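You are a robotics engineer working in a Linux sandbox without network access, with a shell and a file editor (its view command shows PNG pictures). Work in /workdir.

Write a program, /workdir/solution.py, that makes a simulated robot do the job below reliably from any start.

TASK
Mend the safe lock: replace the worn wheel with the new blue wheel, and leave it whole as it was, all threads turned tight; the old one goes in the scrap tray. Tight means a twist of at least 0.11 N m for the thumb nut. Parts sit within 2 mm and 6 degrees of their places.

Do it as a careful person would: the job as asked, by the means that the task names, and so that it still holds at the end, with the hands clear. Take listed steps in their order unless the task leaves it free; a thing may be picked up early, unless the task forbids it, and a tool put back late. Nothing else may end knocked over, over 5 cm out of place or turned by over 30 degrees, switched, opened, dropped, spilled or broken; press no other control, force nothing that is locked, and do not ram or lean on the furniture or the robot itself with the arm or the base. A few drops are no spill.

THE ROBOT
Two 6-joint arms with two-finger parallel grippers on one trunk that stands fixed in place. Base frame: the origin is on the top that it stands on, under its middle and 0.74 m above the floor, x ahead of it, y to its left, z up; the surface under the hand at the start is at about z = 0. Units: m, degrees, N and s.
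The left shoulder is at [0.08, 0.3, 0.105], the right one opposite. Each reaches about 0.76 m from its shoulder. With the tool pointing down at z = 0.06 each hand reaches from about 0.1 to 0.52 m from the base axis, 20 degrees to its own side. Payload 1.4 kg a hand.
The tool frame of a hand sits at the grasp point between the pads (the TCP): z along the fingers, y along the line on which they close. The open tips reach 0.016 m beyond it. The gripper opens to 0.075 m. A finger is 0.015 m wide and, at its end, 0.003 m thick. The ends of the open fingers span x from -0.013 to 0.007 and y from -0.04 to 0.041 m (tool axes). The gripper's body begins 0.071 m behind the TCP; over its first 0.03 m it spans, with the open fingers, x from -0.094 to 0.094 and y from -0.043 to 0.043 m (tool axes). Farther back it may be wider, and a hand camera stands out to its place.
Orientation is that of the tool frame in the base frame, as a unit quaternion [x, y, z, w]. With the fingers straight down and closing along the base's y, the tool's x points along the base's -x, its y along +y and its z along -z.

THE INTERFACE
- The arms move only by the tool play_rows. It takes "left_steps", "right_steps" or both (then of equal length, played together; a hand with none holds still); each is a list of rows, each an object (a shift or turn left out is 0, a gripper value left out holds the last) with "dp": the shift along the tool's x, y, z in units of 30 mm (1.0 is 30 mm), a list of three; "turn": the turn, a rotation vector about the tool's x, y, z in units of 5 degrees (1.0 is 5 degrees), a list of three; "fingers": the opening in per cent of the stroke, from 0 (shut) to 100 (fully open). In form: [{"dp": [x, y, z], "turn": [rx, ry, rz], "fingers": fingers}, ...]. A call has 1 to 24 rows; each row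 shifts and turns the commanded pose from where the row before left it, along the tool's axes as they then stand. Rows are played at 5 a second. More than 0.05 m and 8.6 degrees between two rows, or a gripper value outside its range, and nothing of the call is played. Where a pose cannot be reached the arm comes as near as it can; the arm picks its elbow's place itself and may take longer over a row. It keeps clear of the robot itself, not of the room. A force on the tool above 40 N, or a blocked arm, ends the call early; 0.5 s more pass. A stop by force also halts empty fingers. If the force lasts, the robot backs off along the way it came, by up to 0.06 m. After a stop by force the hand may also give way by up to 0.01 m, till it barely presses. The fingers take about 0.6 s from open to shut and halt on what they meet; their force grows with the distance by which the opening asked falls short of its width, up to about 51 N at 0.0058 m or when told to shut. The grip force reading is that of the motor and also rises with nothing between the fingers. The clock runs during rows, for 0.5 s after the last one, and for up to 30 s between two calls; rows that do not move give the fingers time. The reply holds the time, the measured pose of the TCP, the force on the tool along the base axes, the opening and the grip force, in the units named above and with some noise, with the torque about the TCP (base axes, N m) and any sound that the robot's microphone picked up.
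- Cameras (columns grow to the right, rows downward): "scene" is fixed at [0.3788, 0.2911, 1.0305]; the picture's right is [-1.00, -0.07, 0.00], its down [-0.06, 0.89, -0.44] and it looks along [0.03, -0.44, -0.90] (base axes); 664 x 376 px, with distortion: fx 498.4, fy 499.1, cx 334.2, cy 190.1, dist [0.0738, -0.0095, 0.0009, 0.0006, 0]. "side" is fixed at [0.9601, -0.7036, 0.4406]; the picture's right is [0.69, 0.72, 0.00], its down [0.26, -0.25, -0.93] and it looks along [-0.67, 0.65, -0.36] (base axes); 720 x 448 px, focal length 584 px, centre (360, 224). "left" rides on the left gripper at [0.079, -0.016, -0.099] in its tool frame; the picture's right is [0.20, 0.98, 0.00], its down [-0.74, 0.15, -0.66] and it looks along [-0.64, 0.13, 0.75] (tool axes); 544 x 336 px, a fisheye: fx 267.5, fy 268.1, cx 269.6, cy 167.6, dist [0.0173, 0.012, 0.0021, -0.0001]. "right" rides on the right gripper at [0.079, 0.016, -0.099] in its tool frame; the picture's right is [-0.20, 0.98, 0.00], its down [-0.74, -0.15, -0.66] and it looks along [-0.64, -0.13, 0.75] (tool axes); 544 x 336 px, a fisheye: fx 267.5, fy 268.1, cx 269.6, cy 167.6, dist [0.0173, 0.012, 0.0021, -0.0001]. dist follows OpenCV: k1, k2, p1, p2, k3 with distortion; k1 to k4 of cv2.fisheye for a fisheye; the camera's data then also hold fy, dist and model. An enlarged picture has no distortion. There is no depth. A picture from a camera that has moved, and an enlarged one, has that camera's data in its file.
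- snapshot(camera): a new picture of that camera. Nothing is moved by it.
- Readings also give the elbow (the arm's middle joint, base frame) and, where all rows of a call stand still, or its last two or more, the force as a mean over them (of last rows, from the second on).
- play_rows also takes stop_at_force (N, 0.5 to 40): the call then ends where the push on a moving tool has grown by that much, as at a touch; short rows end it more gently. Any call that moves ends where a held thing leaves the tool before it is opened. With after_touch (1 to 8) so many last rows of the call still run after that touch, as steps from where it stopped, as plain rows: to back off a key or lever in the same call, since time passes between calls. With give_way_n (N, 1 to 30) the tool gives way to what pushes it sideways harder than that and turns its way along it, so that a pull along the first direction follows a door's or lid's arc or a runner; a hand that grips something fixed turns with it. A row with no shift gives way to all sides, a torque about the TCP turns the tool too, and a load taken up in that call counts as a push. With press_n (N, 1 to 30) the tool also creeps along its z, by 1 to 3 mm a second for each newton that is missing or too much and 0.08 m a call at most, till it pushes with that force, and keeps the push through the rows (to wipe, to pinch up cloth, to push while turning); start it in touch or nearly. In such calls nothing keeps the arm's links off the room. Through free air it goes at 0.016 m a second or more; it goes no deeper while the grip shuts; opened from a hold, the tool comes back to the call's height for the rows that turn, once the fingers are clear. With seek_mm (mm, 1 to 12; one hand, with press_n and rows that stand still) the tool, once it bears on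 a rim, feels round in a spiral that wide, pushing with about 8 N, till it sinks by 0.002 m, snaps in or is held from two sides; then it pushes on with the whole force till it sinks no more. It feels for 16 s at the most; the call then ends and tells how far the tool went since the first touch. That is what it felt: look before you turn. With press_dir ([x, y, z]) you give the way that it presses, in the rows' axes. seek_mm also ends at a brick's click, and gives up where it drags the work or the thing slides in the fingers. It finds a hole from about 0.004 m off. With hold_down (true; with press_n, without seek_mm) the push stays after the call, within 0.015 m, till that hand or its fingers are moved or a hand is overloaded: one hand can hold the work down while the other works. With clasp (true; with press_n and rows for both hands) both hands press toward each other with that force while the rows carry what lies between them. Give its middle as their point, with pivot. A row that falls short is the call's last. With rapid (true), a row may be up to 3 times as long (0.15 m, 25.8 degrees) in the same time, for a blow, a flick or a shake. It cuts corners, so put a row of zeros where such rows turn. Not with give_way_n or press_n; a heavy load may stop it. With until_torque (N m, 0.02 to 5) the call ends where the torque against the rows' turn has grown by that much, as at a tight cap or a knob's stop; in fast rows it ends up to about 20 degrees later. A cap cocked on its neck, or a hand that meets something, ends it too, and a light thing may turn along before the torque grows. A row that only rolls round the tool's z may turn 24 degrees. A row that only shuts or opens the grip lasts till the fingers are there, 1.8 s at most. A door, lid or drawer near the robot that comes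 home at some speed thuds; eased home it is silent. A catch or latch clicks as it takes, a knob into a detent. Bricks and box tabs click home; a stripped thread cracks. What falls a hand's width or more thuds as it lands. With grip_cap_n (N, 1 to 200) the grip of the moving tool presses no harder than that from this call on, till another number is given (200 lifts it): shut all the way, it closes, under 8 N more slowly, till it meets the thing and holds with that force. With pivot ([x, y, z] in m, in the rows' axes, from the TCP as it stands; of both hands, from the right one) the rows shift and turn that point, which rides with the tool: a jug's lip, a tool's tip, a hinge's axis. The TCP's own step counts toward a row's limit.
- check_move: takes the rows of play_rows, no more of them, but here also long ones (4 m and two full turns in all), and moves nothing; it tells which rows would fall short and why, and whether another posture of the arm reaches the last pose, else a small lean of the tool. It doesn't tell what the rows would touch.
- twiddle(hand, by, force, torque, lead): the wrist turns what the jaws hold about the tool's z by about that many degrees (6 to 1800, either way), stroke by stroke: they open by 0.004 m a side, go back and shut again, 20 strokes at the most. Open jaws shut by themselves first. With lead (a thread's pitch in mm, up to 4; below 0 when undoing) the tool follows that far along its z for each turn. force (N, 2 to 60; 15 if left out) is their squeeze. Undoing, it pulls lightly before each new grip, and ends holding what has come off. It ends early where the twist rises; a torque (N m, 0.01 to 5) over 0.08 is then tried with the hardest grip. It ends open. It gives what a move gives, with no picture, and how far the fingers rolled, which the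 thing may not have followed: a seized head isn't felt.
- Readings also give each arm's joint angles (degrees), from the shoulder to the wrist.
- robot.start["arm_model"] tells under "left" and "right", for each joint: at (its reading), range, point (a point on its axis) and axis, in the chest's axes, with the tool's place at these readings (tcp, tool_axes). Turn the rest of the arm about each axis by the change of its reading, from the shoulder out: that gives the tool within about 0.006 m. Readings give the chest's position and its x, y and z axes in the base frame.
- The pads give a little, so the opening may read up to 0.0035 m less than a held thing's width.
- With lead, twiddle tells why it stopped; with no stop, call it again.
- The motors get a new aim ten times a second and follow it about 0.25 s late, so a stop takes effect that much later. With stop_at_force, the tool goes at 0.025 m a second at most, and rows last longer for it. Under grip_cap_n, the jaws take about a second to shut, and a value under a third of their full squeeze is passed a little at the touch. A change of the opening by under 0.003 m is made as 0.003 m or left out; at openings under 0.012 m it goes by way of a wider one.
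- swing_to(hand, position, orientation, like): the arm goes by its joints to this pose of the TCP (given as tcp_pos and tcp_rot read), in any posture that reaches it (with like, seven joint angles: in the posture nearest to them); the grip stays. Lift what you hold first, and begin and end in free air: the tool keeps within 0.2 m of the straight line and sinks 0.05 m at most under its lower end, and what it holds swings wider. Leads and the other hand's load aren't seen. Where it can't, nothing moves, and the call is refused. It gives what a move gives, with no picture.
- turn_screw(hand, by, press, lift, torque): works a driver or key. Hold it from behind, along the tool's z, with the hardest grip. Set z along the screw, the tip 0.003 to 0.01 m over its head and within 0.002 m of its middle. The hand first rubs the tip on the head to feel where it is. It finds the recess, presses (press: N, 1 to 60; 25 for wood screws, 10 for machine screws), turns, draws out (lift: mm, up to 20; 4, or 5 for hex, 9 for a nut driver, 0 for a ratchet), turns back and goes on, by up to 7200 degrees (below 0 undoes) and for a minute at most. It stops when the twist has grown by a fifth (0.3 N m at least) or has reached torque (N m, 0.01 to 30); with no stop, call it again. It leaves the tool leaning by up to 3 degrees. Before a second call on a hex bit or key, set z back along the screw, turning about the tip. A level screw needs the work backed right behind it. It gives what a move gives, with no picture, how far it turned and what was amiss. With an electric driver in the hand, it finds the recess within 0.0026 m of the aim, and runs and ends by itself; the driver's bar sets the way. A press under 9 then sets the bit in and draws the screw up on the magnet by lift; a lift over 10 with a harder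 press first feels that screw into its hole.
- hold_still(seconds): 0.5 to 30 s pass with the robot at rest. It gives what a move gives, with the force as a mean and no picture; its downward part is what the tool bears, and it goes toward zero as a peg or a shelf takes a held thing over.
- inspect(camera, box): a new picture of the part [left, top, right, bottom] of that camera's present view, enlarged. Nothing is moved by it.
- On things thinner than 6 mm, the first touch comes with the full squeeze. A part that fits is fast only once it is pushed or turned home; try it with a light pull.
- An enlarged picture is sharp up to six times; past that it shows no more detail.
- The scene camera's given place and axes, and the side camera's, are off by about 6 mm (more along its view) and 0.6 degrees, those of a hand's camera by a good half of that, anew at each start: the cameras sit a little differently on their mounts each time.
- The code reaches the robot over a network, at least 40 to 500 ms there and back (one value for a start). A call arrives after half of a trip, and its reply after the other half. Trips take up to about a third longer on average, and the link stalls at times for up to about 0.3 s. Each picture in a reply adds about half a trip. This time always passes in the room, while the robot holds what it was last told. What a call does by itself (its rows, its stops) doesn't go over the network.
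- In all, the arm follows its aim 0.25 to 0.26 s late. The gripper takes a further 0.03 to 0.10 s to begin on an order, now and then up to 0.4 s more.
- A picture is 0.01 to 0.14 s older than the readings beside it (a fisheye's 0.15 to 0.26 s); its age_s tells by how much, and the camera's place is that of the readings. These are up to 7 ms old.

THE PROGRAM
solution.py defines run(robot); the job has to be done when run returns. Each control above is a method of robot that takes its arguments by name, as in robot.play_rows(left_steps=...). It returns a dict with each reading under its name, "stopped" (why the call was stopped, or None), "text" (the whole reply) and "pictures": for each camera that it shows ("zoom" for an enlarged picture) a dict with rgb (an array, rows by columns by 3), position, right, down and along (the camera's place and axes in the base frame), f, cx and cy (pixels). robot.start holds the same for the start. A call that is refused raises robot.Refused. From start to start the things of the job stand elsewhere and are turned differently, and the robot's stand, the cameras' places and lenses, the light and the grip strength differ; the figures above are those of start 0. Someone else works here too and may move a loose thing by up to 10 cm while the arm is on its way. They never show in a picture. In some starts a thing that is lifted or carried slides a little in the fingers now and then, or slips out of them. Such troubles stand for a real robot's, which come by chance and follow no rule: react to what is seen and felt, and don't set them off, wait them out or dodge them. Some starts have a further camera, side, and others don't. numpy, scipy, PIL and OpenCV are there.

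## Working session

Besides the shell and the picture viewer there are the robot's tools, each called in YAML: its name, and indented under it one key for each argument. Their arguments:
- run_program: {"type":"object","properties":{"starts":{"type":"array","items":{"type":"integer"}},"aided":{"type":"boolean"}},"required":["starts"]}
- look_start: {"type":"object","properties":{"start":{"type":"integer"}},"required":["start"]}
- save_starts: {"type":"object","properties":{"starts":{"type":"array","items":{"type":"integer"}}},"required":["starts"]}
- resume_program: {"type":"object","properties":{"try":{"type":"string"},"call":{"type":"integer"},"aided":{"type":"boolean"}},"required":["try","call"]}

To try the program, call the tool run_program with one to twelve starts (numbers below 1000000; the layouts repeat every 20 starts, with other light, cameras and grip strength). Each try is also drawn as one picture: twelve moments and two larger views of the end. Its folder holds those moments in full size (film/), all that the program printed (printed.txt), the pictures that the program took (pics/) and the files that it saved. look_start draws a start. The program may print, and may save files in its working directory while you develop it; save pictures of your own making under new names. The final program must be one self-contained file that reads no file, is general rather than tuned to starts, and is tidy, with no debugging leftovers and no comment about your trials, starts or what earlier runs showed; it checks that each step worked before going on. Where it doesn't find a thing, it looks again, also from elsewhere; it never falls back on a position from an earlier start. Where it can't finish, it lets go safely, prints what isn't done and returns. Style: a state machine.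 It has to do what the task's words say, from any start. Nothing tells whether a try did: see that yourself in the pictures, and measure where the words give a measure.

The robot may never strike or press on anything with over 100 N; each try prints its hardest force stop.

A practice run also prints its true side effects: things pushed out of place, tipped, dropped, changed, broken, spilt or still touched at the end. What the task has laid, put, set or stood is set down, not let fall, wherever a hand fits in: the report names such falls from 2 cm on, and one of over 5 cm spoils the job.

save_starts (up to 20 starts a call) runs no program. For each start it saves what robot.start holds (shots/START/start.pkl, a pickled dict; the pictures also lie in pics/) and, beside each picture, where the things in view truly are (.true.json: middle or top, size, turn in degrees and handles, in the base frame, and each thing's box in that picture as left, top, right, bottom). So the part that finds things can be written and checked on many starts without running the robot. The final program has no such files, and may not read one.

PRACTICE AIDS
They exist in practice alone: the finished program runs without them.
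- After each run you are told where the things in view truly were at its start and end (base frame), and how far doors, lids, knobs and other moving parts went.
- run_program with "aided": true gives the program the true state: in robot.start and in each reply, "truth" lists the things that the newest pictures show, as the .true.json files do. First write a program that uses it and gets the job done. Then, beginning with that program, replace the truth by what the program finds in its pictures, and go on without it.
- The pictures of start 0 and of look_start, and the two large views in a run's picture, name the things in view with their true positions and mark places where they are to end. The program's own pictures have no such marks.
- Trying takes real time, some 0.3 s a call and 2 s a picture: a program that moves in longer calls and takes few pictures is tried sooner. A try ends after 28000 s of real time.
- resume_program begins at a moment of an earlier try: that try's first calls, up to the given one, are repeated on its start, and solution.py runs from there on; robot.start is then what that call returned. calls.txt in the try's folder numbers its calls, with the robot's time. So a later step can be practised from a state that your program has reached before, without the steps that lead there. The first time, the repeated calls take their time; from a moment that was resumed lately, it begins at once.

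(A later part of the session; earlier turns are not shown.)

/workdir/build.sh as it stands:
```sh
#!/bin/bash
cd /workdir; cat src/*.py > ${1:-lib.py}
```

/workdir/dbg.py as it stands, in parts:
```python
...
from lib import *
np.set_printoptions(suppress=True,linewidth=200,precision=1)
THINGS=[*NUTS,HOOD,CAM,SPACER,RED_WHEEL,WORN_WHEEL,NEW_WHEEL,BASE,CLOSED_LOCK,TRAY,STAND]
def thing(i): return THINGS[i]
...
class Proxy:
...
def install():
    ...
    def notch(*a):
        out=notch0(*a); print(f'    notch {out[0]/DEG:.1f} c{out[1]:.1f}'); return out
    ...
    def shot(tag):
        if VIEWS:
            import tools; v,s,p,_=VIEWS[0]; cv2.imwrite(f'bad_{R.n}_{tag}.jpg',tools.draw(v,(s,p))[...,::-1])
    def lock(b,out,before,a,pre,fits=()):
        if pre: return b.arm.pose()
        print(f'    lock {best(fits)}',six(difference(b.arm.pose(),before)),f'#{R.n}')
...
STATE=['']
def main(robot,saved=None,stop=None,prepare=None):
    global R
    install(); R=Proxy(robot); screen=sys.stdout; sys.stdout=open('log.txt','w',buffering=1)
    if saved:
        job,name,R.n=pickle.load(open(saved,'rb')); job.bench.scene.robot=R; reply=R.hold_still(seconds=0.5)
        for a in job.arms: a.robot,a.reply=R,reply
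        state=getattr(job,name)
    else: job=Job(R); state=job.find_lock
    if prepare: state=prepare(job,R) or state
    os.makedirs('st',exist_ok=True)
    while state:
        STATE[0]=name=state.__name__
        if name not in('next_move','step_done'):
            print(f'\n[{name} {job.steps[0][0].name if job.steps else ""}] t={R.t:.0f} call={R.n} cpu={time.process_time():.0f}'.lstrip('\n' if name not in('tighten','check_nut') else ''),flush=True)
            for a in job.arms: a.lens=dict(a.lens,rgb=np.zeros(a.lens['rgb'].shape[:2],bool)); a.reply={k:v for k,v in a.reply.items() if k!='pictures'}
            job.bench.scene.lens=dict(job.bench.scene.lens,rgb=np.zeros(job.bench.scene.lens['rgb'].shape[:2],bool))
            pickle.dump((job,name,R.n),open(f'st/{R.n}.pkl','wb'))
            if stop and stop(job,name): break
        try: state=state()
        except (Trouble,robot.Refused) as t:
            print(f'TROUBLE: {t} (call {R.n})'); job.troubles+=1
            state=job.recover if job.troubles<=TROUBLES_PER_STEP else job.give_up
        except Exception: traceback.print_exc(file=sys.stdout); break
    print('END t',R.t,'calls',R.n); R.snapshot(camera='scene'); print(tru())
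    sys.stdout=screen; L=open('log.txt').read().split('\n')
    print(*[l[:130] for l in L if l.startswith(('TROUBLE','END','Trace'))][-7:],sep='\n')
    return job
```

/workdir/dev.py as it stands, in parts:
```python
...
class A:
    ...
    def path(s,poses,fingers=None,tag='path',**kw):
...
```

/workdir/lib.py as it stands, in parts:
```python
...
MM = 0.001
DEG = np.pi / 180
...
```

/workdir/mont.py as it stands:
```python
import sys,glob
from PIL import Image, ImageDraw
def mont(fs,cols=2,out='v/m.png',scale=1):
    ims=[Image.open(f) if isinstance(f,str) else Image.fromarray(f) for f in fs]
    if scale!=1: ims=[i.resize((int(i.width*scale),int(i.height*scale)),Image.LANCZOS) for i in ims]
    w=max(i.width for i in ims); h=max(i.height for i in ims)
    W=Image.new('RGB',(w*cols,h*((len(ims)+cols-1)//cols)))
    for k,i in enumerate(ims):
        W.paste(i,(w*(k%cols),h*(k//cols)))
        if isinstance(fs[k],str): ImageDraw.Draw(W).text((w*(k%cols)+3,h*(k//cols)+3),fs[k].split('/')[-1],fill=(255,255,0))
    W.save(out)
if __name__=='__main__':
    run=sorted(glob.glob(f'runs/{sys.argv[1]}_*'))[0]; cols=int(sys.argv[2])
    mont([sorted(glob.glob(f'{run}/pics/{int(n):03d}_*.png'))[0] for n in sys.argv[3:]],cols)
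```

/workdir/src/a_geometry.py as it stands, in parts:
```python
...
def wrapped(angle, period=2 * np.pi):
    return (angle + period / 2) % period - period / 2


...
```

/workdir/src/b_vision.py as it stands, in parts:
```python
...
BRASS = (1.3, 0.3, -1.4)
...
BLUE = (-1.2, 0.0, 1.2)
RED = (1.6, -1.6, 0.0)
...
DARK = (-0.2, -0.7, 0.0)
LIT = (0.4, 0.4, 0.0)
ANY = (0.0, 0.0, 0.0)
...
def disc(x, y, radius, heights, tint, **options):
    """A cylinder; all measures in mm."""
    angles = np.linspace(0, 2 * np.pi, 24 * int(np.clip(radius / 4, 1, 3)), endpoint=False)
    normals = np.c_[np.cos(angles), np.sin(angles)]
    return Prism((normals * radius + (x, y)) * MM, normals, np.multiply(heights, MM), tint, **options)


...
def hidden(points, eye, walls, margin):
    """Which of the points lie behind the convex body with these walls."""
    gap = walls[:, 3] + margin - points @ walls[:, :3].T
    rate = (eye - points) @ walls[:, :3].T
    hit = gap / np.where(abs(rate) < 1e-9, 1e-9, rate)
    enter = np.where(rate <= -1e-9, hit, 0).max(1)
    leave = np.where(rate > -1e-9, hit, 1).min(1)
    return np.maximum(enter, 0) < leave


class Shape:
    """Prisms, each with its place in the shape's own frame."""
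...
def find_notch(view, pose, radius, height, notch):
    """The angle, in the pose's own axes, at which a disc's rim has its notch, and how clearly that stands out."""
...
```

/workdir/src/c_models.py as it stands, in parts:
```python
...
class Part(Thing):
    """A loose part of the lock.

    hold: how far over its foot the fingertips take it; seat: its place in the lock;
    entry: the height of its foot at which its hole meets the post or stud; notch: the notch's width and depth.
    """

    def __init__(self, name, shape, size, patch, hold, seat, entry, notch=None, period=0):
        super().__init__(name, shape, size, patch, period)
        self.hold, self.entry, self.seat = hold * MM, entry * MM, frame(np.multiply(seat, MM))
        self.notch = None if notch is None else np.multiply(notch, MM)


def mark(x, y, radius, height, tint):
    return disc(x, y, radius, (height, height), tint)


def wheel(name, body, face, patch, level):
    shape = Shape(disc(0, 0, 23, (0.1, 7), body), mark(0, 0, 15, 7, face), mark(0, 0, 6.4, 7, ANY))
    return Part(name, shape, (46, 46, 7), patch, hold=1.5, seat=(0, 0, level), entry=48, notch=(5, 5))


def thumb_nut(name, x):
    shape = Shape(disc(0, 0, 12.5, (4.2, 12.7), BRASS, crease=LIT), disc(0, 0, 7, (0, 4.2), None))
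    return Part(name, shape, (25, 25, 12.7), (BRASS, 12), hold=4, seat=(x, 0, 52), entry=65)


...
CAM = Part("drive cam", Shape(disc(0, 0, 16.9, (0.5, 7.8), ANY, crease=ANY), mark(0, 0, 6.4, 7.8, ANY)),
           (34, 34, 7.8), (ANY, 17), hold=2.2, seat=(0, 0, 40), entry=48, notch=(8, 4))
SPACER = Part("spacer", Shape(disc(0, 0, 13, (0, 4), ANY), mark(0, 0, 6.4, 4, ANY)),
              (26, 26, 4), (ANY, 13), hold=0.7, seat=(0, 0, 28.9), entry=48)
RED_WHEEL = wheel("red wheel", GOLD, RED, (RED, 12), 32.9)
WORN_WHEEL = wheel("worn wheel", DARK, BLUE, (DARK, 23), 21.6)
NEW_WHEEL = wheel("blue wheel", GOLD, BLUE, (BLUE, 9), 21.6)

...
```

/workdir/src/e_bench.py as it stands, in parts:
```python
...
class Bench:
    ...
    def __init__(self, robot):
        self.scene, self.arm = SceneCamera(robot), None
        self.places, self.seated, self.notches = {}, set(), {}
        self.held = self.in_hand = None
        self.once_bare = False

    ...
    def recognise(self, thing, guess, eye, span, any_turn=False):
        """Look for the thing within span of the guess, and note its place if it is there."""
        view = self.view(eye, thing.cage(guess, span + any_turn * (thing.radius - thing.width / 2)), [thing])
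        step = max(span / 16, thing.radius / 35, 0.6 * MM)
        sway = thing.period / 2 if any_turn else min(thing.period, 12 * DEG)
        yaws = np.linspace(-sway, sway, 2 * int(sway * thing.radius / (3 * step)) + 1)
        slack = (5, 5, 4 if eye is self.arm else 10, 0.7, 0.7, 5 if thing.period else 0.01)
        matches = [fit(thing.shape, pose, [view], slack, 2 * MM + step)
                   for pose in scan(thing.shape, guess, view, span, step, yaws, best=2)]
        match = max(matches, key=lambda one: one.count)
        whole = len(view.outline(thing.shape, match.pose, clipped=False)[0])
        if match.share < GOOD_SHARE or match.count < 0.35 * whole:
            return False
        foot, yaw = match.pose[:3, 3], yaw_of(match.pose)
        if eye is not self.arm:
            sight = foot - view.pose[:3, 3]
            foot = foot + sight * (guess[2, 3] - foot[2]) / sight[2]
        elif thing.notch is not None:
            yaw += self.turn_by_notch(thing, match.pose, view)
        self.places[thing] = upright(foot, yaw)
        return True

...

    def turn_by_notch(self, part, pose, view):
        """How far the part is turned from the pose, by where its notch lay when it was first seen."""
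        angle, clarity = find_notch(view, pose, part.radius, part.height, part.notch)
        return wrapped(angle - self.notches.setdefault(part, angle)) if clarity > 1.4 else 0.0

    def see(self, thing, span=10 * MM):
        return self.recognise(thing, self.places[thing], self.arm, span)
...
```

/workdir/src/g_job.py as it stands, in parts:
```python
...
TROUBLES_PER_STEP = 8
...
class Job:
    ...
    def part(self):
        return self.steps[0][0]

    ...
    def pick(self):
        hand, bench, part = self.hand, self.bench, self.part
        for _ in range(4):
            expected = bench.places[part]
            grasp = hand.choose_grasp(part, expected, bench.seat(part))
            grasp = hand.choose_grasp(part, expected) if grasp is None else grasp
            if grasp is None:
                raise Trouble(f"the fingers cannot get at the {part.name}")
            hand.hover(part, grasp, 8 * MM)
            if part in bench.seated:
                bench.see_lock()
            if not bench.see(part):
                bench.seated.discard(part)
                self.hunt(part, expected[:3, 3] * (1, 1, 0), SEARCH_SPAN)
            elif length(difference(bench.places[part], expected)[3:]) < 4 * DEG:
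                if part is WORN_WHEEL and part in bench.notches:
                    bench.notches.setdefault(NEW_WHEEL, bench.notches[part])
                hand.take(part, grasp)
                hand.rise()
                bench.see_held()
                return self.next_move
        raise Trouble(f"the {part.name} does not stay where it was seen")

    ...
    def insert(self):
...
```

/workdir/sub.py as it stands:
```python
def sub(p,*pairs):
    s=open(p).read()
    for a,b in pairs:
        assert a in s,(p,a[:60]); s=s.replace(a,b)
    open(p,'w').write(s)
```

```bash
cd /workdir; ls runs | tail -8; for s in 0 26; do echo "== $s"; grep -v '^$' runs/025_start$s/log.txt | cut -c1-190 | awk '/pick spacer/{c++} c<2' | head -120; done
```

```text
024_start5
024_start6
025_start0
025_start2
025_start26
025_start36
025_start4
025_start5
== 0
[find_lock outer thumb nut] t=0 call=0 cpu=0
    see lock Sce True 0.85/590 [362.7 -60.9   0. ] y-0.0 d [40.7 -2.9  0. ] <lock h [370. -50.  30.] y0.0 t0> #2
    hits 14 16
    hits 48 48
    hits 2 16
    hits 48 48
[choose_arm outer thumb nut] t=0 call=3 cpu=3
    see blue whee Sce True 0.93/162 [ 142.1 -111.4   12. ] y-0.0 d [2.1 3.5 0. ] <blue w [ 150. -100.   16.] y0.0 t0> #8
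    see scrap tra Sce True 0.71/108 [664.9 -91.6   0. ] y0.1 d [ 2.2 -5.7  0. ]  #10
[check_camera outer thumb nut] t=6 call=10 cpu=5
    mount 1.00/140 [2.  0.7 1.1]
[check_arm outer thumb nut] t=10 call=13 cpu=5
    lock 0.92/563x7 [-7.9 -9.9 -0.4 -1.1 -1.2 -0.6] #16
    lock 0.97/574 [ 0.2  0.7 -0.4  0.1  0.   0. ] #19
    lock 0.94/483 [-0.4 -0.7  0.6 -0.1 -0.  -0.1] #22
    lock 0.89/513 [ 0.4  0.4 -0.6  0.1 -0.   0. ] #25
    drag [2. 8. 5. 6. 6. 5.] droop [ 0. -3. -3.  2.  1.  0.] offs [-0.1 -0.1  0.  -0.2  1.6  0.5] [-11.6  -6.5  -0. ]
[find_spares outer thumb nut] t=36 call=29 cpu=8
[loosen outer thumb nut] t=36 call=29 cpu=8
    lock 0.95/408 [-0.8 -0.8  1.   0.1  0.1 -0. ] #34
-0.08 -0.03 -0.04 -0.03 -0.06 -0.05 -0.06 -0.07 -0.07 -0.02 -0.05 -0.02 -0.06 -0.04 0.01 -0.05 free
    held 0.68/47x11 [ 0.3 -0.3 -0.9 -0.1  0.2  0. ] #171
[lay_aside outer thumb nut] t=323 call=171 cpu=11
    held 0.66/44x11 [ 0.16  0.1  -0.3  -0.16 -0.11  0.  ] #176
    lower [8.77 6.  ] short 0.9 at [ 338.92 -170.51    0.88] F [-0.3, 1.4, 7.6]
    see outer thu Arm True 0.79/88 [ 339.13 -173.65    2.37] y-0.0 d [ 0.53 -2.99  1.09] <thumb  [ 348. -160.    7.] y-122.0 t0> <thumb  [412. -50.  58.] y0.0 t0> #183
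outer thumb nut: laid aside
[loosen bolt-side thumb nut] t=338 call=183 cpu=12
    lock 0.92/468 [-0.55  0.95 -0.59  0.06  0.05  0.01] #191
-0.07 -0.06 -0.06 -0.03 -0.07 -0.05 -0.05 -0.06 -0.05 -0.05 -0.06 -0.06 0.00 free
    held 0.93/62 [ 1.26 -0.05 -1.71 -0.02 -0.8   0.  ] #313
[lay_aside bolt-side thumb nut] t=601 call=313 cpu=15
    held 0.96/64 [ 0.09  0.01 -0.12  0.06  0.03 -0.  ] #318
    lower [7.45 6.  ] short 1.1 at [ 301.69 -145.62    1.06] F [-0.3, 0.8, 11.6]
    see bolt-side Arm True 0.78/88 [ 301.   -147.79    0.98] y0.2 d [ 0.19 -2.43 -0.78] <thumb  [ 348. -160.    7.] y-122.0 t0> <thumb  [ 311. -135.    7.] y78.0 t0> #328
bolt-side thumb nut: laid aside
[pick hood] t=620 call=328 cpu=15
    lock 0.89/328 [ 1.89 -0.5  -0.19 -0.29 -0.05  0.02] #334
    see hood Arm True 0.94/169 [362.73 -61.13   7.86] y-0.3 d [-0.   -0.21 -0.14] <lock h [370. -50.  30.] y0.0 t0> #335
    grip 57.7 tips [361.95 -60.87  24.96] h 0 tilt 1 F [1.3, 1.2, 1.4]
    held 0.95/134 [ 0.37 -0.17 -0.25  0.19  0.1  -0.42] #346
[lay_aside hood] t=651 call=346 cpu=16
    held 0.95/134 [-0.01  0.05 -0.05 -0.04 -0.05 -0.06] #351
    lower [9.33 6.  ] short -1.2 at [ 433.51 -190.79   -1.17] F [1.3, 0.8, 4.6]
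    see hood Arm True 0.99/180 [ 431.84 -189.99    0.28] y0.3 d [-0.38  0.43  0.85] <lock h [ 442. -179.   22.] y0.0 t0> #359
hood: laid aside
[pick drive cam] t=667 call=359 cpu=16
    lock 0.88/459 [-0.47 -0.25  0.21  0.14 -0.13 -0.01] #364
    notch 359.5 c9.1
    see drive cam Arm True 0.87/67 [362.91 -61.01  39.4 ] y-0.0 d [ 0.18 -0.08 -0.6 ] <drive  [370. -50.  44.] y0.0 t0> #365
    grip 32.9 tips [362.06 -61.31  41.98] h 0 tilt 0 F [0.4, -0.3, 0.6]
    held 0.84/83 [ 0.73 -0.03 -0.86  0.07 -0.25  0.  ] #372
[lay_aside drive cam] t=683 call=372 cpu=17
    held 0.91/90 [ 0.02 -0.03  0.01 -0.01  0.07 -0.  ] #377
    lower [7.75 6.  ] short 0.0 at [228.69 -66.63   0.04] F [1.4, -0.6, 8.6]
    notch 0.0 c9.7
    see drive cam Arm True 0.96/128 [227.86 -68.22   2.18] y0.5 d [-1.17 -1.39  1.63] <drive  [237. -58.   4.] y0.0 t0> #384
drive cam: laid aside
[pick red wheel] t=696 call=384 cpu=17
    lock 0.90/464 [ 0.35 -0.15  0.3  -0.29 -0.37 -0.19] #389
    notch 220.0 c7.4
    see red wheel Arm True 0.93/139 [363.26 -61.25  33.14] y-0.0 d [ 0.53 -0.33  0.24] <red wh [370. -50.  37.] y0.0 t0> #390
    grip 45.0 tips [362.22 -61.37  33.15] h 0 tilt 0 F [-2.0, -1.5, 0.7]
    held 0.87/133 [ 0.07 -0.09 -0.53  0.28 -0.24  0.  ] #399
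[lay_aside red wheel] t=717 call=399 cpu=18
    held 0.94/144 [ 0.02 -0.03 -0.03  0.1   0.06  0.  ] #404
    lower [6.58 6.  ] short 0.8 at [ 246.3  -165.84    0.78] F [0.1, -1.2, 10.5]
    notch 220.0 c6.8
    see red wheel Arm True 0.95/165 [ 245.57 -166.43   -0.4 ] y0.3 d [-0.14 -0.87 -1.69] <red wh [ 255. -156.    4.] y0.0 t0> #412
red wheel: laid aside
[pick spacer] t=732 call=412 cpu=19
    lock 0.87/449 [-0.14  0.07 -0.84  0.24  0.3   0.17] #418
    see spacer Arm False 1.00/23 [362.73 -60.93  28.9 ] <wheel  [370. -50.  31.] y0.0 t0> #419
    see spacer Sce False 0.15/11 [ 364.98 -230.93    0.  ]  #421
    see spacer Sce False 0.20/18 [ 260.98 -107.43    0.  ] <wheel  [370. -50.  31.] y0.0 t0> #422
    see spacer Sce False 0.41/40 [433.23  32.32   0.  ] <wheel  [370. -50.  31.] y0.0 t0> #423
    see spacer Sce False 0.39/38 [478.73  22.57   0.  ] <wheel  [370. -50.  31.] y0.0 t0> #424
    see spacer Arm False 0.19/19 [433.23 110.32   0.  ]  #426
    see spacer Arm False 0.00/0 [420.23 -65.18   0.  ] <wheel  [370. -50.  31.] y0.0 t0> #427
    see spacer Arm False 0.15/15 [468.98 110.32   0.  ]  #428
    see spacer Arm False 0.15/15 [322.73  48.57   0.  ]  #429
    see spacer Sce False 0.00/0 [416.98 -65.18   0.  ] <wheel  [370. -50.  31.] y0.0 t0> #434
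    see spacer Sce False 0.42/41 [436.48  29.07   0.  ] <wheel  [370. -50.  31.] y0.0 t0> #435
    see spacer Sce False 0.40/39 [478.73  22.57   0.  ] <wheel  [370. -50.  31.] y0.0 t0> #436
    see spacer Sce False 0.40/39 [335.73  45.32   0.  ]  #437
    see spacer Arm False 0.40/23 [475.48  19.32   0.  ] <wheel  [370. -50.  31.] y0.0 t0> #439
    see spacer Arm False 0.13/10 [299.98  84.32   0.  ]  #440
    see spacer Arm False 0.17/17 [429.98  74.57   0.  ] <wheel  [370. -50.  31.] y0.0 t0> #441
    see spacer Arm False 0.33/32 [192.73  71.32   0.  ]  #442
    see spacer Sce False 0.00/0 [416.98 -65.18   0.  ] <wheel  [370. -50.  31.] y0.0 t0> #447
    see spacer Sce False 0.41/40 [436.48  29.07   0.  ] <wheel  [370. -50.  31.] y0.0 t0> #448
    see spacer Sce False 0.39/38 [478.73  22.57   0.  ] <wheel  [370. -50.  31.] y0.0 t0> #449
    see spacer Sce False 0.33/32 [335.73  45.32   0.  ]  #450
    see spacer Arm False 0.21/21 [475.48 110.32   0.  ]  #452
    see spacer Arm False 0.15/15 [433.23  55.07   0.  ] <wheel  [370. -50.  31.] y0.0 t0> #453
    see spacer Arm False 0.24/24 [303.23 110.32   0.  ]  #454
    see spacer Arm False 0.23/23 [338.98  51.82   0.  ]  #455
    see spacer Sce False 0.00/0 [416.98 -65.18   0.  ] <wheel  [370. -50.  31.] y0.0 t0> #460
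    see spacer Sce False 0.40/39 [436.48  29.07   0.  ] <wheel  [370. -50.  31.] y0.0 t0> #461
    see spacer Sce False 0.37/36 [478.73  22.57   0.  ] <wheel  [370. -50.  31.] y0.0 t0> #462
    see spacer Sce False 0.39/38 [335.73  45.32   0.  ]  #463
    see spacer Arm False 0.19/11 [407.23  45.32   0.  ] <wheel  [370. -50.  31.] y0.0 t0> #465
    see spacer Arm False 0.22/22 [306.48 110.32   0.  ]  #466
    see spacer Arm False 0.14/7 [459.23 110.32   0.  ]  #467
    see spacer Arm False 0.00/0 [429.98 -55.43   0.  ] <wheel  [370. -50.  31.] y0.0 t0> #468
    see spacer Sce False 0.00/0 [416.98 -65.18   0.  ] <wheel  [370. -50.  31.] y0.0 t0> #473
    see spacer Sce False 0.39/38 [478.73  22.57   0.  ] <wheel  [370. -50.  31.] y0.0 t0> #474
    see spacer Sce False 0.42/41 [433.23  29.07   0.  ] <wheel  [370. -50.  31.] y0.0 t0> #475
    see spacer Sce False 0.39/38 [335.73  45.32   0.  ]  #476
    see spacer Arm False 0.21/21 [426.73  74.57   0.  ] <wheel  [370. -50.  31.] y0.0 t0> #478
    see spacer Arm False 0.21/21 [449.48 110.32   0.  ] <wheel  [370. -50.  31.] y0.0 t0> #479
    see spacer Arm False 0.24/24 [316.23 110.32   0.  ]  #480
    see spacer Arm False 0.00/0 [ 517.73 -230.93    0.  ]  #481
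TROUBLE: the spacer is nowhere to be seen (call 481)
[recover spacer] t=767 call=481 cpu=25
== 26
[find_lock outer thumb nut] t=0 call=0 cpu=0
    see lock Sce True 0.93/626 [317.2  -8.3   0. ] y-0.0 d [-46.8   1.7   0. ] <lock h [320.   0.  30.] y0.0 t0> #2
    hits 14 14
    hits 48 48
    hits 0 9
    hits 48 48
[choose_arm outer thumb nut] t=0 call=3 cpu=3
    see blue whee Sce True 0.98/171 [ 95.5 -58.5  12. ] y0.0 d [-1.3  6.1  0. ] <blue w [100. -50.  16.] y0.0 t0> #8
    see scrap tra Sce True 0.99/166 [621.3 -38.9   0. ] y0.2 d [ 4.1 -5.6  0. ]  #10
[check_camera outer thumb nut] t=7 call=10 cpu=5
    mount 1.00/140 [ 0.7 -1.7  1.6]
[check_arm outer thumb nut] t=12 call=13 cpu=5
    lock 0.93/570x7 [  1.3 -12.5  -0.9  -3.4  -1.4   0.4] #16
    lock 0.94/557 [ 0.   0.2 -0.5  0.1 -0.1 -0. ] #19
    lock 0.95/487 [ 0.1 -0.3  0.5 -0.3  0.2 -0. ] #22
    lock 0.90/515 [-0.1  0.2  0.   0.2 -0.1  0. ] #25
    drag [2. 9. 3. 4. 8. 5.] droop [ 0. -0. -3.  2.  0.  1.] offs [ 0.1  0.   0.1  1.5  3.3 -0.3] [-1.3 -1.   0.6]
[find_spares outer thumb nut] t=40 call=29 cpu=8
[loosen outer thumb nut] t=40 call=29 cpu=8
    lock 0.97/394 [ 0.  -1.2 -0.1 -0.3  0.1 -0.1] #34
-0.06 -0.02 -0.07 -0.03 -0.05 -0.08 -0.09 -0.05 0.00 -0.04 -0.04 -0.03 -0.05 free
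    held 0.61/43x11 [ 0.5 -0.2 -0.4  0.2  1.7 -0. ] #145
[lay_aside outer thumb nut] t=286 call=145 cpu=11
    held 0.71/49x11 [ 1.11  0.26 -2.07  0.04 -0.55 -0.  ] #150
    lower [8.99 6.  ] short 2.4 at [257.65 -93.29   2.38] F [-0.9, 1.3, 11.6]
    see outer thu Arm True 0.71/80 [258.88 -94.6    2.23] y0.3 d [ 1.08 -1.02 -1.3 ] <thumb  [261. -85.   7.] y82.0 t0> <thumb  [362.   0.  58.] y0.0 t0> #156
outer thumb nut: laid aside
[loosen bolt-side thumb nut] t=300 call=156 cpu=12
    lock 0.97/511 [0.13 0.63 0.13 0.23 0.15 0.02] #162
-0.04 -0.05 -0.05 -0.09 -0.05 -0.02 -0.08 -0.06 -0.07 -0.05 0.00 -0.08 -0.07 free
    held 0.91/62 [ 0.44  0.01 -0.95  0.12  0.73 -0.  ] #278
[lay_aside bolt-side thumb nut] t=565 call=278 cpu=15
    held 0.84/57 [ 0.09 -0.02 -0.11  0.13  0.12 -0.  ] #283
    lower [10.31  6.  ] short 1.0 at [ 323.25 -122.24    1.01] F [0.8, 1.9, 8.7]
    see bolt-side Arm True 0.75/85 [ 324.34 -124.33    2.05] y0.1 d [ 1.64 -2.23  0.11] <thumb  [261. -85.   7.] y82.0 t0> <thumb  [ 327. -114.    7.] y82.0 t0> #290
bolt-side thumb nut: laid aside
[pick hood] t=580 call=290 cpu=15
    lock 0.95/362 [ 0.22  0.17 -0.11  0.09 -0.28  0.04] #296
    see hood Arm True 0.92/162 [317.27  -8.28   7.78] y0.1 d [ 0.04 -0.   -0.22] <lock h [320.   0.  30.] y0.0 t0> #297
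    grip 57.7 tips [317.56  -8.29  28.81] h 0 tilt 0 F [-1.5, -1.1, 0.0]
    held 0.96/136 [ 0.35 -0.19 -0.42 -0.02 -0.01 -0.01] #308
[lay_aside hood] t=613 call=308 cpu=16
    held 0.96/137 [-0.01 -0.01 -0.03  0.02  0.   -0.01] #313
    lower [8.83 6.  ] short -0.6 at [ 412.12 -158.22   -0.62] F [2.7, 2.0, 4.0]
    see hood Arm True 0.99/180 [ 411.13 -158.99   -0.73] y-0.1 d [ 0.03 -0.8  -0.86] <lock h [ 417. -149.   22.] y0.0 t0> #321
hood: laid aside
[pick drive cam] t=632 call=321 cpu=16
    lock 0.89/452 [-0.06 -0.14 -0.1  -0.09 -0.01 -0.  ] #327
    notch 359.0 c11.3
    see drive cam Arm True 0.85/66 [317.18  -8.28  39.59] y0.0 d [-0.05 -0.   -0.41] <drive  [320.   0.  44.] y0.0 t0> #328
    grip 32.8 tips [317.11  -7.81  41.56] h 0 tilt 0 F [-0.4, -1.9, 0.8]
    held 0.84/84 [ 0.2  -0.1  -0.28 -0.04 -0.27  0.  ] #338
[lay_aside drive cam] t=657 call=338 cpu=17
    held 0.93/92 [ 0.06  0.01 -0.07  0.15  0.08  0.  ] #343
    lower [7.61 6.  ] short 0.5 at [182.17 -10.5    0.5 ] F [0.5, 0.4, 6.1]
    notch 0.0 c13.0
    see drive cam Arm True 0.95/127 [182.11 -11.69   1.42] y1.1 d [-0.69 -0.39  0.4 ] <drive  [186.  -5.   4.] y0.0 t0> #349
drive cam: laid aside
[pick red wheel] t=670 call=349 cpu=18
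    lock 0.88/453 [ 0.45 -0.28 -0.16 -0.01 -0.14 -0.04] #354
    notch 220.0 c7.9
    see red wheel Arm True 0.91/136 [317.29  -8.31  32.71] y0.0 d [ 0.05 -0.04 -0.19] <red wh [320.   0.  37.] y0.0 t0> #355
    grip 44.9 tips [318.5  -8.6  35.2] h 0 tilt 0 F [0.1, -0.3, -0.6]
    held 0.87/135 [-0.48 -0.15 -0.32  0.08 -0.25 -0.  ] #363
[lay_aside red wheel] t=691 call=363 cpu=19
    held 0.92/143 [-0.09 -0.    0.09 -0.01 -0.02  0.  ] #368
    lower [7.09 6.  ] short -0.8 at [202.73 -99.33  -0.78] F [-0.5, 0.4, 6.9]
    notch 220.0 c4.8
    see red wheel Arm True 0.95/165 [ 203.77 -100.83    0.35] y0.0 d [-0.65  0.31  0.51] <red wh [207. -94.   4.] y0.0 t0> #375
red wheel: laid aside
[pick spacer] t=706 call=375 cpu=19
    lock 0.84/425 [-0.21 -0.01 -0.2  -0.05  0.07  0.04] #381
    see spacer Arm False 1.00/24 [317.24  -8.27  28.9 ] <wheel  [320.   0.  31.] y0.0 t0> #382
    see spacer Sce False 0.23/23 [481.99 162.98   0.  ]  #384
    see spacer Sce False 0.33/27 [390.99  45.98   0.  ] <wheel  [320.   0.  31.] y0.0 t0> #385
    see spacer Sce False 0.00/0 [377.99  10.23   0.  ] <wheel  [320.   0.  31.] y0.0 t0> #386
    see spacer Sce False 0.61/11 [234.99  23.23   0.  ] <wheel  [320.   0.  31.] y0.0 t0> #387
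    see spacer Arm False 0.12/7 [452.74 107.73   0.  ]  #389
    see spacer Arm False 0.00/0 [377.99 -58.02   0.  ] <wheel  [320.   0.  31.] y0.0 t0> #390
    see spacer Arm False 0.00/0 [374.74 -12.52   0.  ] <wheel  [320.   0.  31.] y0.0 t0> #391
    see spacer Arm False 0.00/0 [488.49 -54.77   0.  ]  #392
    see spacer Sce False 0.16/16 [ 176.49 -178.27    0.  ]  #397
    see spacer Sce False 0.30/29 [429.99 127.23   0.  ] <wheel  [320.   0.  31.] y0.0 t0> #398
    see spacer Sce False 0.40/39 [403.99 120.73   0.  ] <wheel  [320.   0.  31.] y0.0 t0> #399
    see spacer Sce False 0.24/24 [481.99 162.98   0.  ]  #400
    see spacer Arm False 0.17/10 [439.74 127.23   0.  ] <wheel  [320.   0.  31.] y0.0 t0> #402
    see spacer Arm False 0.29/28 [420.24 162.98   0.  ] <wheel  [320.   0.  31.] y0.0 t0> #403
    see spacer Arm False 0.00/0 [338.99  16.73   0.  ] <wheel  [320.   0.  31.] y0.0 t0> #404
    see spacer Arm False 0.00/0 [186.24  39.48   0.  ]  #405
    see spacer Sce False 0.22/22 [ 176.49 -178.27    0.  ]  #410
    see spacer Sce False 0.40/39 [403.99 120.73   0.  ] <wheel  [320.   0.  31.] y0.0 t0> #411
    see spacer Sce False 0.27/26 [429.99 127.23   0.  ] <wheel  [320.   0.  31.] y0.0 t0> #412
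    see spacer Sce False 0.29/28 [481.99 162.98   0.  ]  #413
    see spacer Arm False 0.35/18 [407.24 120.73   0.  ] <wheel  [320.   0.  31.] y0.0 t0> #415
    see spacer Arm False 0.13/13 [410.49 162.98   0.  ] <wheel  [320.   0.  31.] y0.0 t0> #416
    see spacer Arm False 0.00/0 [390.99  -6.02   0.  ] <wheel  [320.   0.  31.] y0.0 t0> #417
    see spacer Arm False 0.00/0 [488.49  29.73   0.  ] <wheel  [320.   0.  31.] y0.0 t0> #418
    see spacer Sce False 0.16/16 [ 176.49 -178.27    0.  ]  #423
    see spacer Sce False 0.40/39 [403.99 120.73   0.  ] <wheel  [320.   0.  31.] y0.0 t0> #424
    see spacer Sce False 0.30/29 [433.24 127.23   0.  ] <wheel  [320.   0.  31.] y0.0 t0> #425
    see spacer Sce False 0.20/20 [481.99 162.98   0.  ]  #426
    see spacer Arm False 0.17/11 [368.24 162.98   0.  ]  #428
    see spacer Arm False 0.00/0 [348.74   6.98   0.  ] <wheel  [320.   0.  31.] y0.0 t0> #429
    see spacer Arm False 0.39/28 [322.74  78.48   0.  ] <wheel  [320.   0.  31.] y0.0 t0> #430
    see spacer Arm False 0.00/0 [342.24  49.23   0.  ] <wheel  [320.   0.  31.] y0.0 t0> #431
    see spacer Sce False 0.18/18 [ 173.24 -178.27    0.  ]  #436
    see spacer Sce False 0.41/40 [403.99 120.73   0.  ] <wheel  [320.   0.  31.] y0.0 t0> #437
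    see spacer Sce False 0.29/28 [429.99 127.23   0.  ] <wheel  [320.   0.  31.] y0.0 t0> #438
    see spacer Sce False 0.22/22 [481.99 162.98   0.  ]  #439
    see spacer Arm False 0.33/12 [387.74 143.48   0.  ] <wheel  [320.   0.  31.] y0.0 t0> #441
    see spacer Arm False 0.00/0 [332.49  19.98   0.  ] <wheel  [320.   0.  31.] y0.0 t0> #442
    see spacer Arm False 0.00/0 [488.49  58.98   0.  ] <wheel  [320.   0.  31.] y0.0 t0> #443
    see spacer Arm False 0.00/0 [368.24  26.48   0.  ] <wheel  [320.   0.  31.] y0.0 t0> #444
TROUBLE: the spacer is nowhere to be seen (call 444)
[recover spacer] t=750 call=444 cpu=25
```

```bash
cd /workdir; for s in 4 0 26 36 5 2; do echo "== $s $(ls runs/025_start$s | grep bad_ | tr '\n' ' ' | cut -c1-300)"; grep -c . runs/025_start$s/log.txt; grep TROUBLE runs/025_start$s/log.txt | head -3; ls runs/025_start$s/st | sort -n | head -30| tr '\n' ' '; ls runs/025_start$s/pics | wc -l; done; df -h /workdir | tail -1; du -sh runs
```

```text
== 4 bad_150_held.jpg bad_157_held.jpg bad_164_see.jpg bad_295_see.jpg bad_376_see.jpg bad_378_see.jpg bad_379_see.jpg bad_380_see.jpg bad_381_see.jpg bad_383_see.jpg bad_384_see.jpg bad_385_see.jpg bad_386_see.jpg bad_391_see.jpg bad_392_see.jpg bad_393_see.jpg bad_394_see.jpg bad_396_see.jpg bad_397_se
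481
TROUBLE: the outer thumb nut does not sit in the fingers as it should (call 150)
TROUBLE: the spacer is nowhere to be seen (call 438)
TROUBLE: the spacer is nowhere to be seen (call 508)
0.pkl 3.pkl 10.pkl 16.pkl 32.pkl 34.pkl 150.pkl 152.pkl 164.pkl 283.pkl 295.pkl 309.pkl 320.pkl 334.pkl 345.pkl 359.pkl 370.pkl 438.pkl 441.pkl 508.pkl 511.pkl 578.pkl 581.pkl 648.pkl 651.pkl 718.pkl 721.pkl 788.pkl 791.pkl 858.pkl 0
== 0 bad_1000_see.jpg bad_1002_see.jpg bad_1003_see.jpg bad_1004_see.jpg bad_1005_see.jpg bad_1010_see.jpg bad_1011_see.jpg bad_1012_see.jpg bad_1013_see.jpg bad_1015_see.jpg bad_1016_see.jpg bad_1017_see.jpg bad_1018_see.jpg bad_1023_see.jpg bad_1024_see.jpg bad_1025_see.jpg bad_1026_see.jpg bad_1028_se
478
TROUBLE: the spacer is nowhere to be seen (call 481)
TROUBLE: the spacer is nowhere to be seen (call 554)
TROUBLE: the spacer is nowhere to be seen (call 624)
0.pkl 3.pkl 10.pkl 13.pkl 29.pkl 171.pkl 183.pkl 313.pkl 328.pkl 346.pkl 359.pkl 372.pkl 384.pkl 399.pkl 412.pkl 481.pkl 484.pkl 554.pkl 557.pkl 624.pkl 627.pkl 694.pkl 697.pkl 764.pkl 767.pkl 834.pkl 837.pkl 904.pkl 907.pkl 974.pkl 0
== 26 bad_1000_see.jpg bad_1001_see.jpg bad_1003_see.jpg bad_1004_see.jpg bad_1005_see.jpg bad_1006_see.jpg bad_145_held.jpg bad_382_see.jpg bad_384_see.jpg bad_385_see.jpg bad_386_see.jpg bad_387_see.jpg bad_389_see.jpg bad_390_see.jpg bad_391_see.jpg bad_392_see.jpg bad_397_see.jpg bad_398_see.jpg bad_3
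478
TROUBLE: the spacer is nowhere to be seen (call 444)
TROUBLE: the spacer is nowhere to be seen (call 516)
TROUBLE: the spacer is nowhere to be seen (call 586)
0.pkl 3.pkl 10.pkl 13.pkl 29.pkl 145.pkl 156.pkl 278.pkl 290.pkl 308.pkl 321.pkl 338.pkl 349.pkl 363.pkl 375.pkl 444.pkl 447.pkl 516.pkl 519.pkl 586.pkl 589.pkl 656.pkl 659.pkl 726.pkl 729.pkl 796.pkl 799.pkl 866.pkl 869.pkl 936.pkl 0
== 36 bad_357_see.jpg bad_359_see.jpg bad_360_see.jpg bad_361_see.jpg bad_362_see.jpg bad_364_see.jpg bad_365_see.jpg bad_366_see.jpg bad_367_see.jpg bad_372_see.jpg bad_373_see.jpg bad_374_see.jpg bad_375_see.jpg bad_377_see.jpg bad_378_see.jpg bad_379_see.jpg bad_380_see.jpg bad_385_see.jpg bad_386_see.
478
TROUBLE: the spacer is nowhere to be seen (call 419)
TROUBLE: the spacer is nowhere to be seen (call 491)
TROUBLE: the spacer is nowhere to be seen (call 562)
0.pkl 3.pkl 10.pkl 13.pkl 29.pkl 141.pkl 152.pkl 267.pkl 278.pkl 290.pkl 302.pkl 317.pkl 328.pkl 340.pkl 351.pkl 419.pkl 422.pkl 491.pkl 494.pkl 562.pkl 565.pkl 632.pkl 635.pkl 702.pkl 705.pkl 772.pkl 775.pkl 842.pkl 845.pkl 912.pkl 0
== 5 bad_10_see.jpg bad_11_see.jpg bad_152_held.jpg bad_157_held.jpg bad_163_see.jpg bad_284_held.jpg bad_291_see.jpg bad_373_see.jpg bad_375_see.jpg bad_376_see.jpg bad_377_see.jpg bad_378_see.jpg bad_380_see.jpg bad_381_see.jpg bad_382_see.jpg bad_383_see.jpg bad_388_see.jpg bad_389_see.jpg bad_390_see
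483
TROUBLE: the spacer is nowhere to be seen (call 435)
TROUBLE: the spacer is nowhere to be seen (call 508)
TROUBLE: the spacer is nowhere to be seen (call 578)
0.pkl 3.pkl 13.pkl 19.pkl 35.pkl 39.pkl 152.pkl 163.pkl 279.pkl 291.pkl 305.pkl 317.pkl 331.pkl 342.pkl 354.pkl 366.pkl 435.pkl 438.pkl 508.pkl 511.pkl 578.pkl 581.pkl 648.pkl 651.pkl 718.pkl 721.pkl 788.pkl 791.pkl 858.pkl 861.pkl 0
== 2 bad_1000_see.jpg bad_1002_see.jpg bad_1003_see.jpg bad_1004_see.jpg bad_1005_see.jpg bad_10_see.jpg bad_11_see.jpg bad_34_see.jpg bad_35_see.jpg bad_36_see.jpg bad_37_see.jpg bad_382_see.jpg bad_384_see.jpg bad_385_see.jpg bad_386_see.jpg bad_387_see.jpg bad_389_see.jpg bad_390_see.jpg bad_391_see.j
495
TROUBLE: the spacer is nowhere to be seen (call 444)
TROUBLE: the spacer is nowhere to be seen (call 515)
TROUBLE: the spacer is nowhere to be seen (call 585)
0.pkl 3.pkl 13.pkl 16.pkl 32.pkl 54.pkl 168.pkl 179.pkl 292.pkl 303.pkl 317.pkl 328.pkl 341.pkl 352.pkl 365.pkl 376.pkl 444.pkl 447.pkl 515.pkl 518.pkl 585.pkl 588.pkl 655.pkl 658.pkl 725.pkl 728.pkl 795.pkl 798.pkl 865.pkl 868.pkl 0
/dev/vda        252G  2.1G   80G   3% /
533M	runsls: cannot access 'runs/025_start4/pics': No such file or directory
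ls: cannot access 'runs/025_start0/pics': No such file or directory
ls: cannot access 'runs/025_start26/pics': No such file or directory
ls: cannot access 'runs/025_start36/pics': No such file or directory
ls: cannot access 'runs/025_start5/pics': No such file or directory
ls: cannot access 'runs/025_start2/pics': No such file or directory
```

```bash
cd /workdir; rm -f v/m.png; python3 -c "
from mont import mont
r='runs/025_start'
mont([r+'4/bad_150_held.jpg',r+'4/bad_164_see.jpg',r+'26/bad_145_held.jpg',r+'5/bad_284_held.jpg',r+'5/bad_291_see.jpg',r+'4/bad_376_see.jpg'],3)
"; ls runs/025_start4 | grep -v bad_
```

```text
calls.txt
film.png
log.txt
printed.txt
solution.py
st
```

View /workdir/v/m.png

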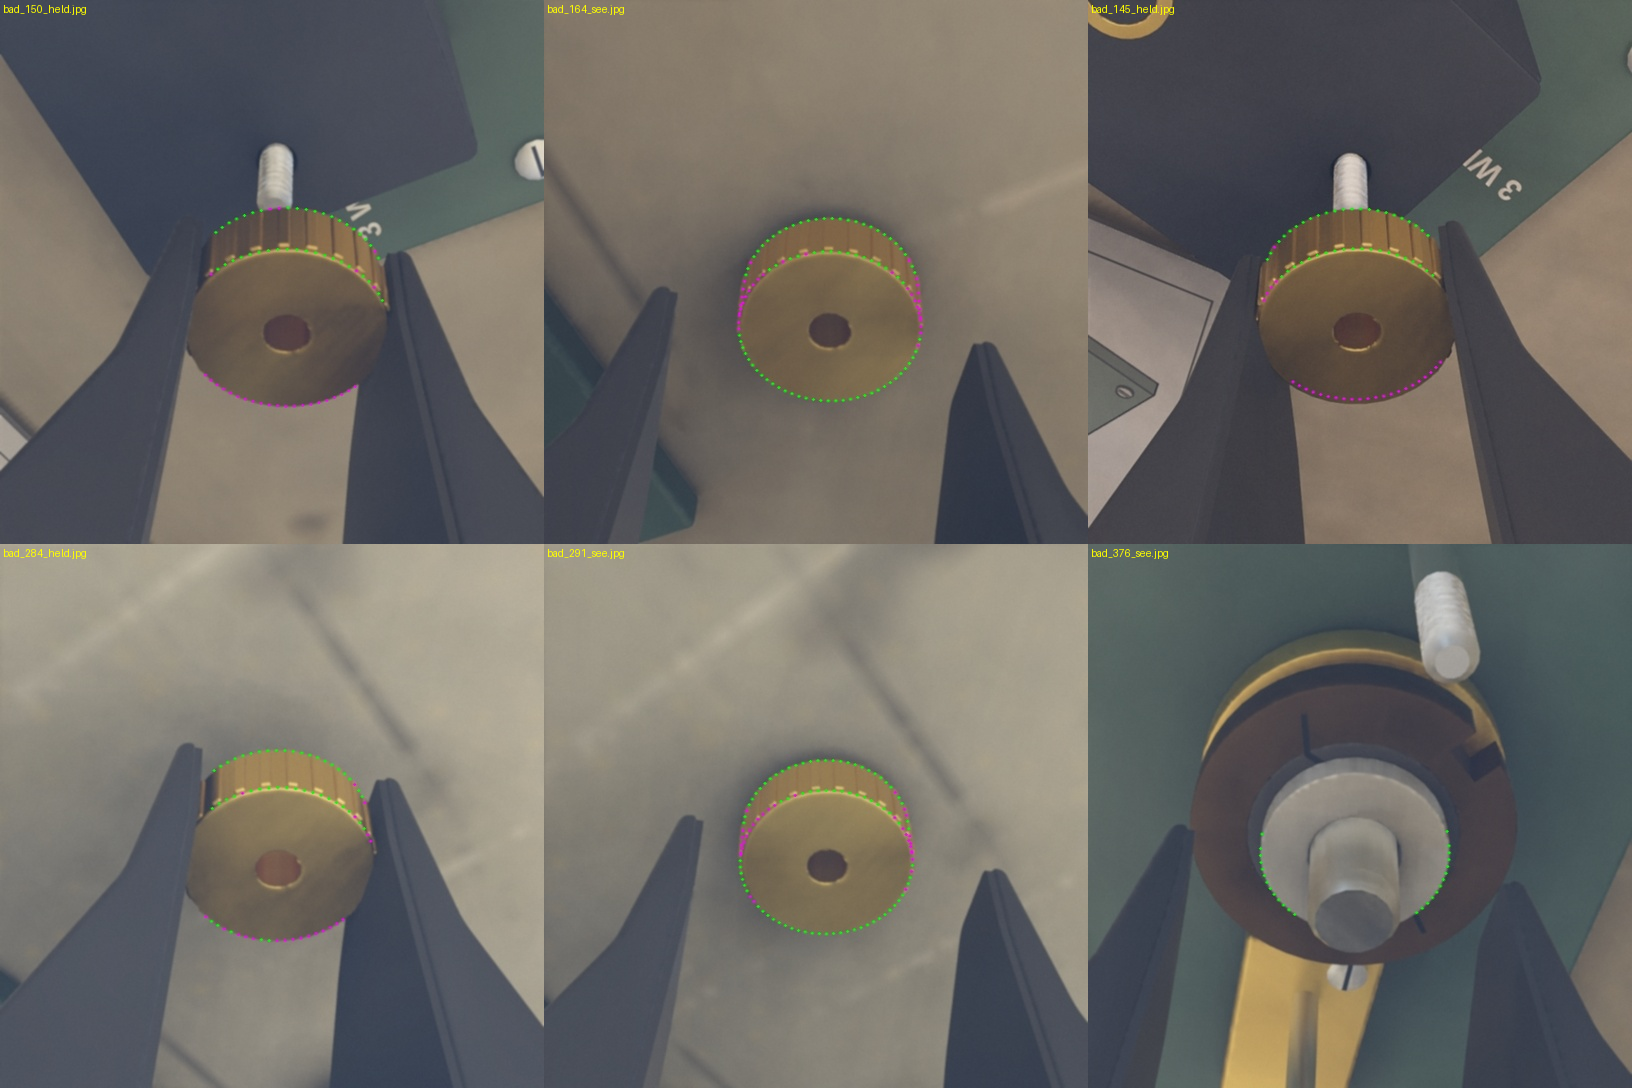

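```bash
cd /workdir; cp -r src old/src_ctx3; python3 - <<'E'
from sub import sub
sub('src/b_vision.py',
('''    """Which of the points lie behind the convex body with these walls."""
    gap = walls[:, 3] + margin - points @ walls[:, :3].T''',
'''    """Which of the points lie behind the convex body with these walls; it never hides what lies on it."""
    gap = walls[:, 3] + np.where(walls[:, 2] > 0.99, -abs(margin), margin) - points @ walls[:, :3].T'''),
)
sub('src/c_models.py',
('''entry: the height of its foot at which its hole meets the post or stud; notch: the notch's width and depth.''',
 '''entry: the height of its foot at which its hole meets the post or stud;
    notch: the width and depth of the notch in its rim, and the angle in degrees at which it lies.'''),
('''self.notch = None if notch is None else np.multiply(notch, MM)''','''self.notch = None if notch is None else np.multiply(notch, (MM, MM, DEG))'''),
('def wheel(name, body, face, patch, level):','def wheel(name, body, face, patch, level, notch_angle):'),
('notch=(5, 5))','notch=(5, 5, notch_angle))'),('notch=(8, 4))','notch=(8, 4, 0))'),
('(RED, 12), 32.9)','(RED, 12), 32.9, 220)'),('(DARK, 23), 21.6)','(DARK, 23), 21.6, 140)'),('(BLUE, 9), 21.6)','(BLUE, 9), 21.6, 140)'),
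('''shape = Shape(disc(0, 0, 12.5, (4.2, 12.7), BRASS, crease=LIT), disc(0, 0, 7, (0, 4.2), None))''',
 '''shape = Shape(disc(0, 0, 12.5, (4.2, 12.7), ANY, crease=ANY), mark(0, 0, 2.85, 12.7, ANY),
                  disc(0, 0, 7, (0, 4.2), None))'''),
('(ANY, 13), hold=0.7,','(ANY, 13), hold=-1,'),
)
sub('src/e_bench.py',
('''self.places, self.seated, self.notches = {}, set(), {}''','''self.places, self.seated = {}, set()'''),
('''            yaw += self.turn_by_notch(thing, match.pose, view)
''','''            angle, clarity = find_notch(view, match.pose, thing.radius, thing.height, thing.notch)
            yaw += wrapped(angle - thing.notch[2]) * (clarity > 1.4)
'''),
('''    def turn_by_notch(self, part, pose, view):
        """How far the part is turned from the pose, by where its notch lay when it was first seen."""
        angle, clarity = find_notch(view, pose, part.radius, part.height, part.notch)
        return wrapped(angle - self.notches.setdefault(part, angle)) if clarity > 1.4 else 0.0

''',''),
)
sub('src/g_job.py',
('''                if part is WORN_WHEEL and part in bench.notches:
                    bench.notches.setdefault(NEW_WHEEL, bench.notches[part])
''',''))
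sub('dbg.py',('def main(robot,saved=None,stop=None,prepare=None):','def main(robot,saved=None,stop=None,prepare=None,most=1):'),
("state=job.recover if job.troubles<=TROUBLES_PER_STEP else job.give_up","state=job.recover if job.troubles<=most else None"),
("np.set_printoptions(suppress=True,linewidth=200,precision=1)\n","import tools\nnp.set_printoptions(suppress=True,linewidth=200,precision=1)\n"),
("import tools; v,s,p,_=VIEWS[0]","v,s,p,_=VIEWS[0]"))
E
./build.sh; cat t7.py; cat > solution.py <<'E'
import sys; sys.path.insert(0,'/workdir')
import dbg
def run(robot):
    dbg.main(robot,saved='/workdir/runs/025_start4/st/370.pkl')
E
sed -n 368,373p runs/025_start4/calls.txt | cut -c1-150
```

```text
from tools import *
def start(s): return pickle.load(open(f'shots/{s}/start.pkl','rb'))
def true(s):
    d=json.load(open(glob.glob(f'shots/{s}/pics/*scene.true.json')[0])); d=d if isinstance(d,list) else d.get('things',d)
    out={}
    for f in sorted(glob.glob(f'shots/{s}/pics/*.true.json')):
        d=json.load(open(f)); d=d if isinstance(d,list) else d.get('things',d)
        out.update({t['name']:t for t in d})
    return out
def plain(p):
    K=np.array([[p['f'],0,p['cx']-.5],[0,p.get('fy',p['f']),p['cy']-.5],[0,0,1]]); N=K.copy(); N[1,1]=p['f']
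    return dict(p,rgb=cv2.undistort(p['rgb'],K,np.array(p.get('dist',[0]*5),float),None,N))
if __name__=='__main__':
  for s in range(20):
    v=View(plain(start(s)['pictures']['scene'])); T=true(s); out=[]
    for name,tint,r,z in (('lock hood',GREEN,.05,.008),('blue wheel',BLUE,.012,.019),('scrap tray',RED,.05,.015)):
        c=patches(v,tint,r,np.array([.35,0,z]),.6)
        d=length(c[:,:2]-T[name]['centre'][:2]); k=int(np.argmax(d<.05)) if (d<.05).any() else -1
        out.append((k,round(d[k]*1000)))
    print(s,out)
368 642.3 s play_rows
369 643.7 s play_rows
370 643.7 s inspect
371 646.3 s play_rows
372 648.1 s play_rows
373 649.5 s play_rows
```

resume_program:
  try: "025_start4"
  call: 370
  aided: true

```text
start 4: the program ran to its end; ended at 1228 s after 477 calls; force stops 0; side effects: none; picture: runs/026_start4/film.png
truly, at the start (base frame, m): blue wheel middle [0.25, 0.3, 0.016], turned -90.0 degrees; lock hood middle [0.3, 0.08, 0.03], turned -90.0 degrees; thumb nut middle [0.3, 0.122, 0.058], turned -90.0 degrees; thumb nut middle [0.3, 0.038, 0.058], turned -90.0 degrees; scrap top [0.27, -0.22, 0.004], turned -90.0 degrees; leaflet middle [0.504, 0.157, 0.133], turned -85.0 degrees; scrap tray middle [0.27, -0.22, 0.015], turned -90.0 degrees; relocker box middle [0.66, -0.42, 0.035], turned -90.0 degrees; dial ring box middle [0.66, 0.56, 0.055], turned -89.0 degrees
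truly, at the end (base frame, m): green wheel middle [0.3, 0.08, 0.014], turned -90.0 degrees; blue wheel middle [0.3, 0.08, 0.025], turned -90.0 degrees; red wheel middle [0.3, 0.08, 0.037], turned -90.0 degrees; drive cam middle [0.3, 0.08, 0.044], turned -89.0 degrees; lock hood middle [0.185, -0.118, 0.022], turned -103.0 degrees; thumb nut middle [0.213, 0.143, 0.007], turned -8.0 degrees; thumb nut middle [0.185, 0.064, 0.007], turned -4.0 degrees; worn wheel middle [0.264, -0.202, 0.008], turned -68.0 degrees; scrap top [0.27, -0.22, 0.004], turned -90.0 degrees; scrap tray middle [0.27, -0.22, 0.015], turned -90.0 degrees; relocker box middle [0.66, -0.42, 0.035], turned -90.0 degrees; leaflet middle [0.504, 0.157, 0.133], turned -85.0 degrees
TROUBLE: the blue wheel sits 0.3 mm and -89.6 degrees off (call 477)
TROUBLE: the arm was stopped: stopped in row 10 (left hand): the held thing left the tool; the commanded pose is now the measured 
TROUBLE: the arm was stopped: stopped in row 10 (left hand): the held thing left the tool; the commanded pose is now the measured 
TROUBLE: the arm was stopped: stopped in row 10 (left hand): the held thing left the tool; the commanded pose is now the measured 
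END t 1228.1 calls 846
```

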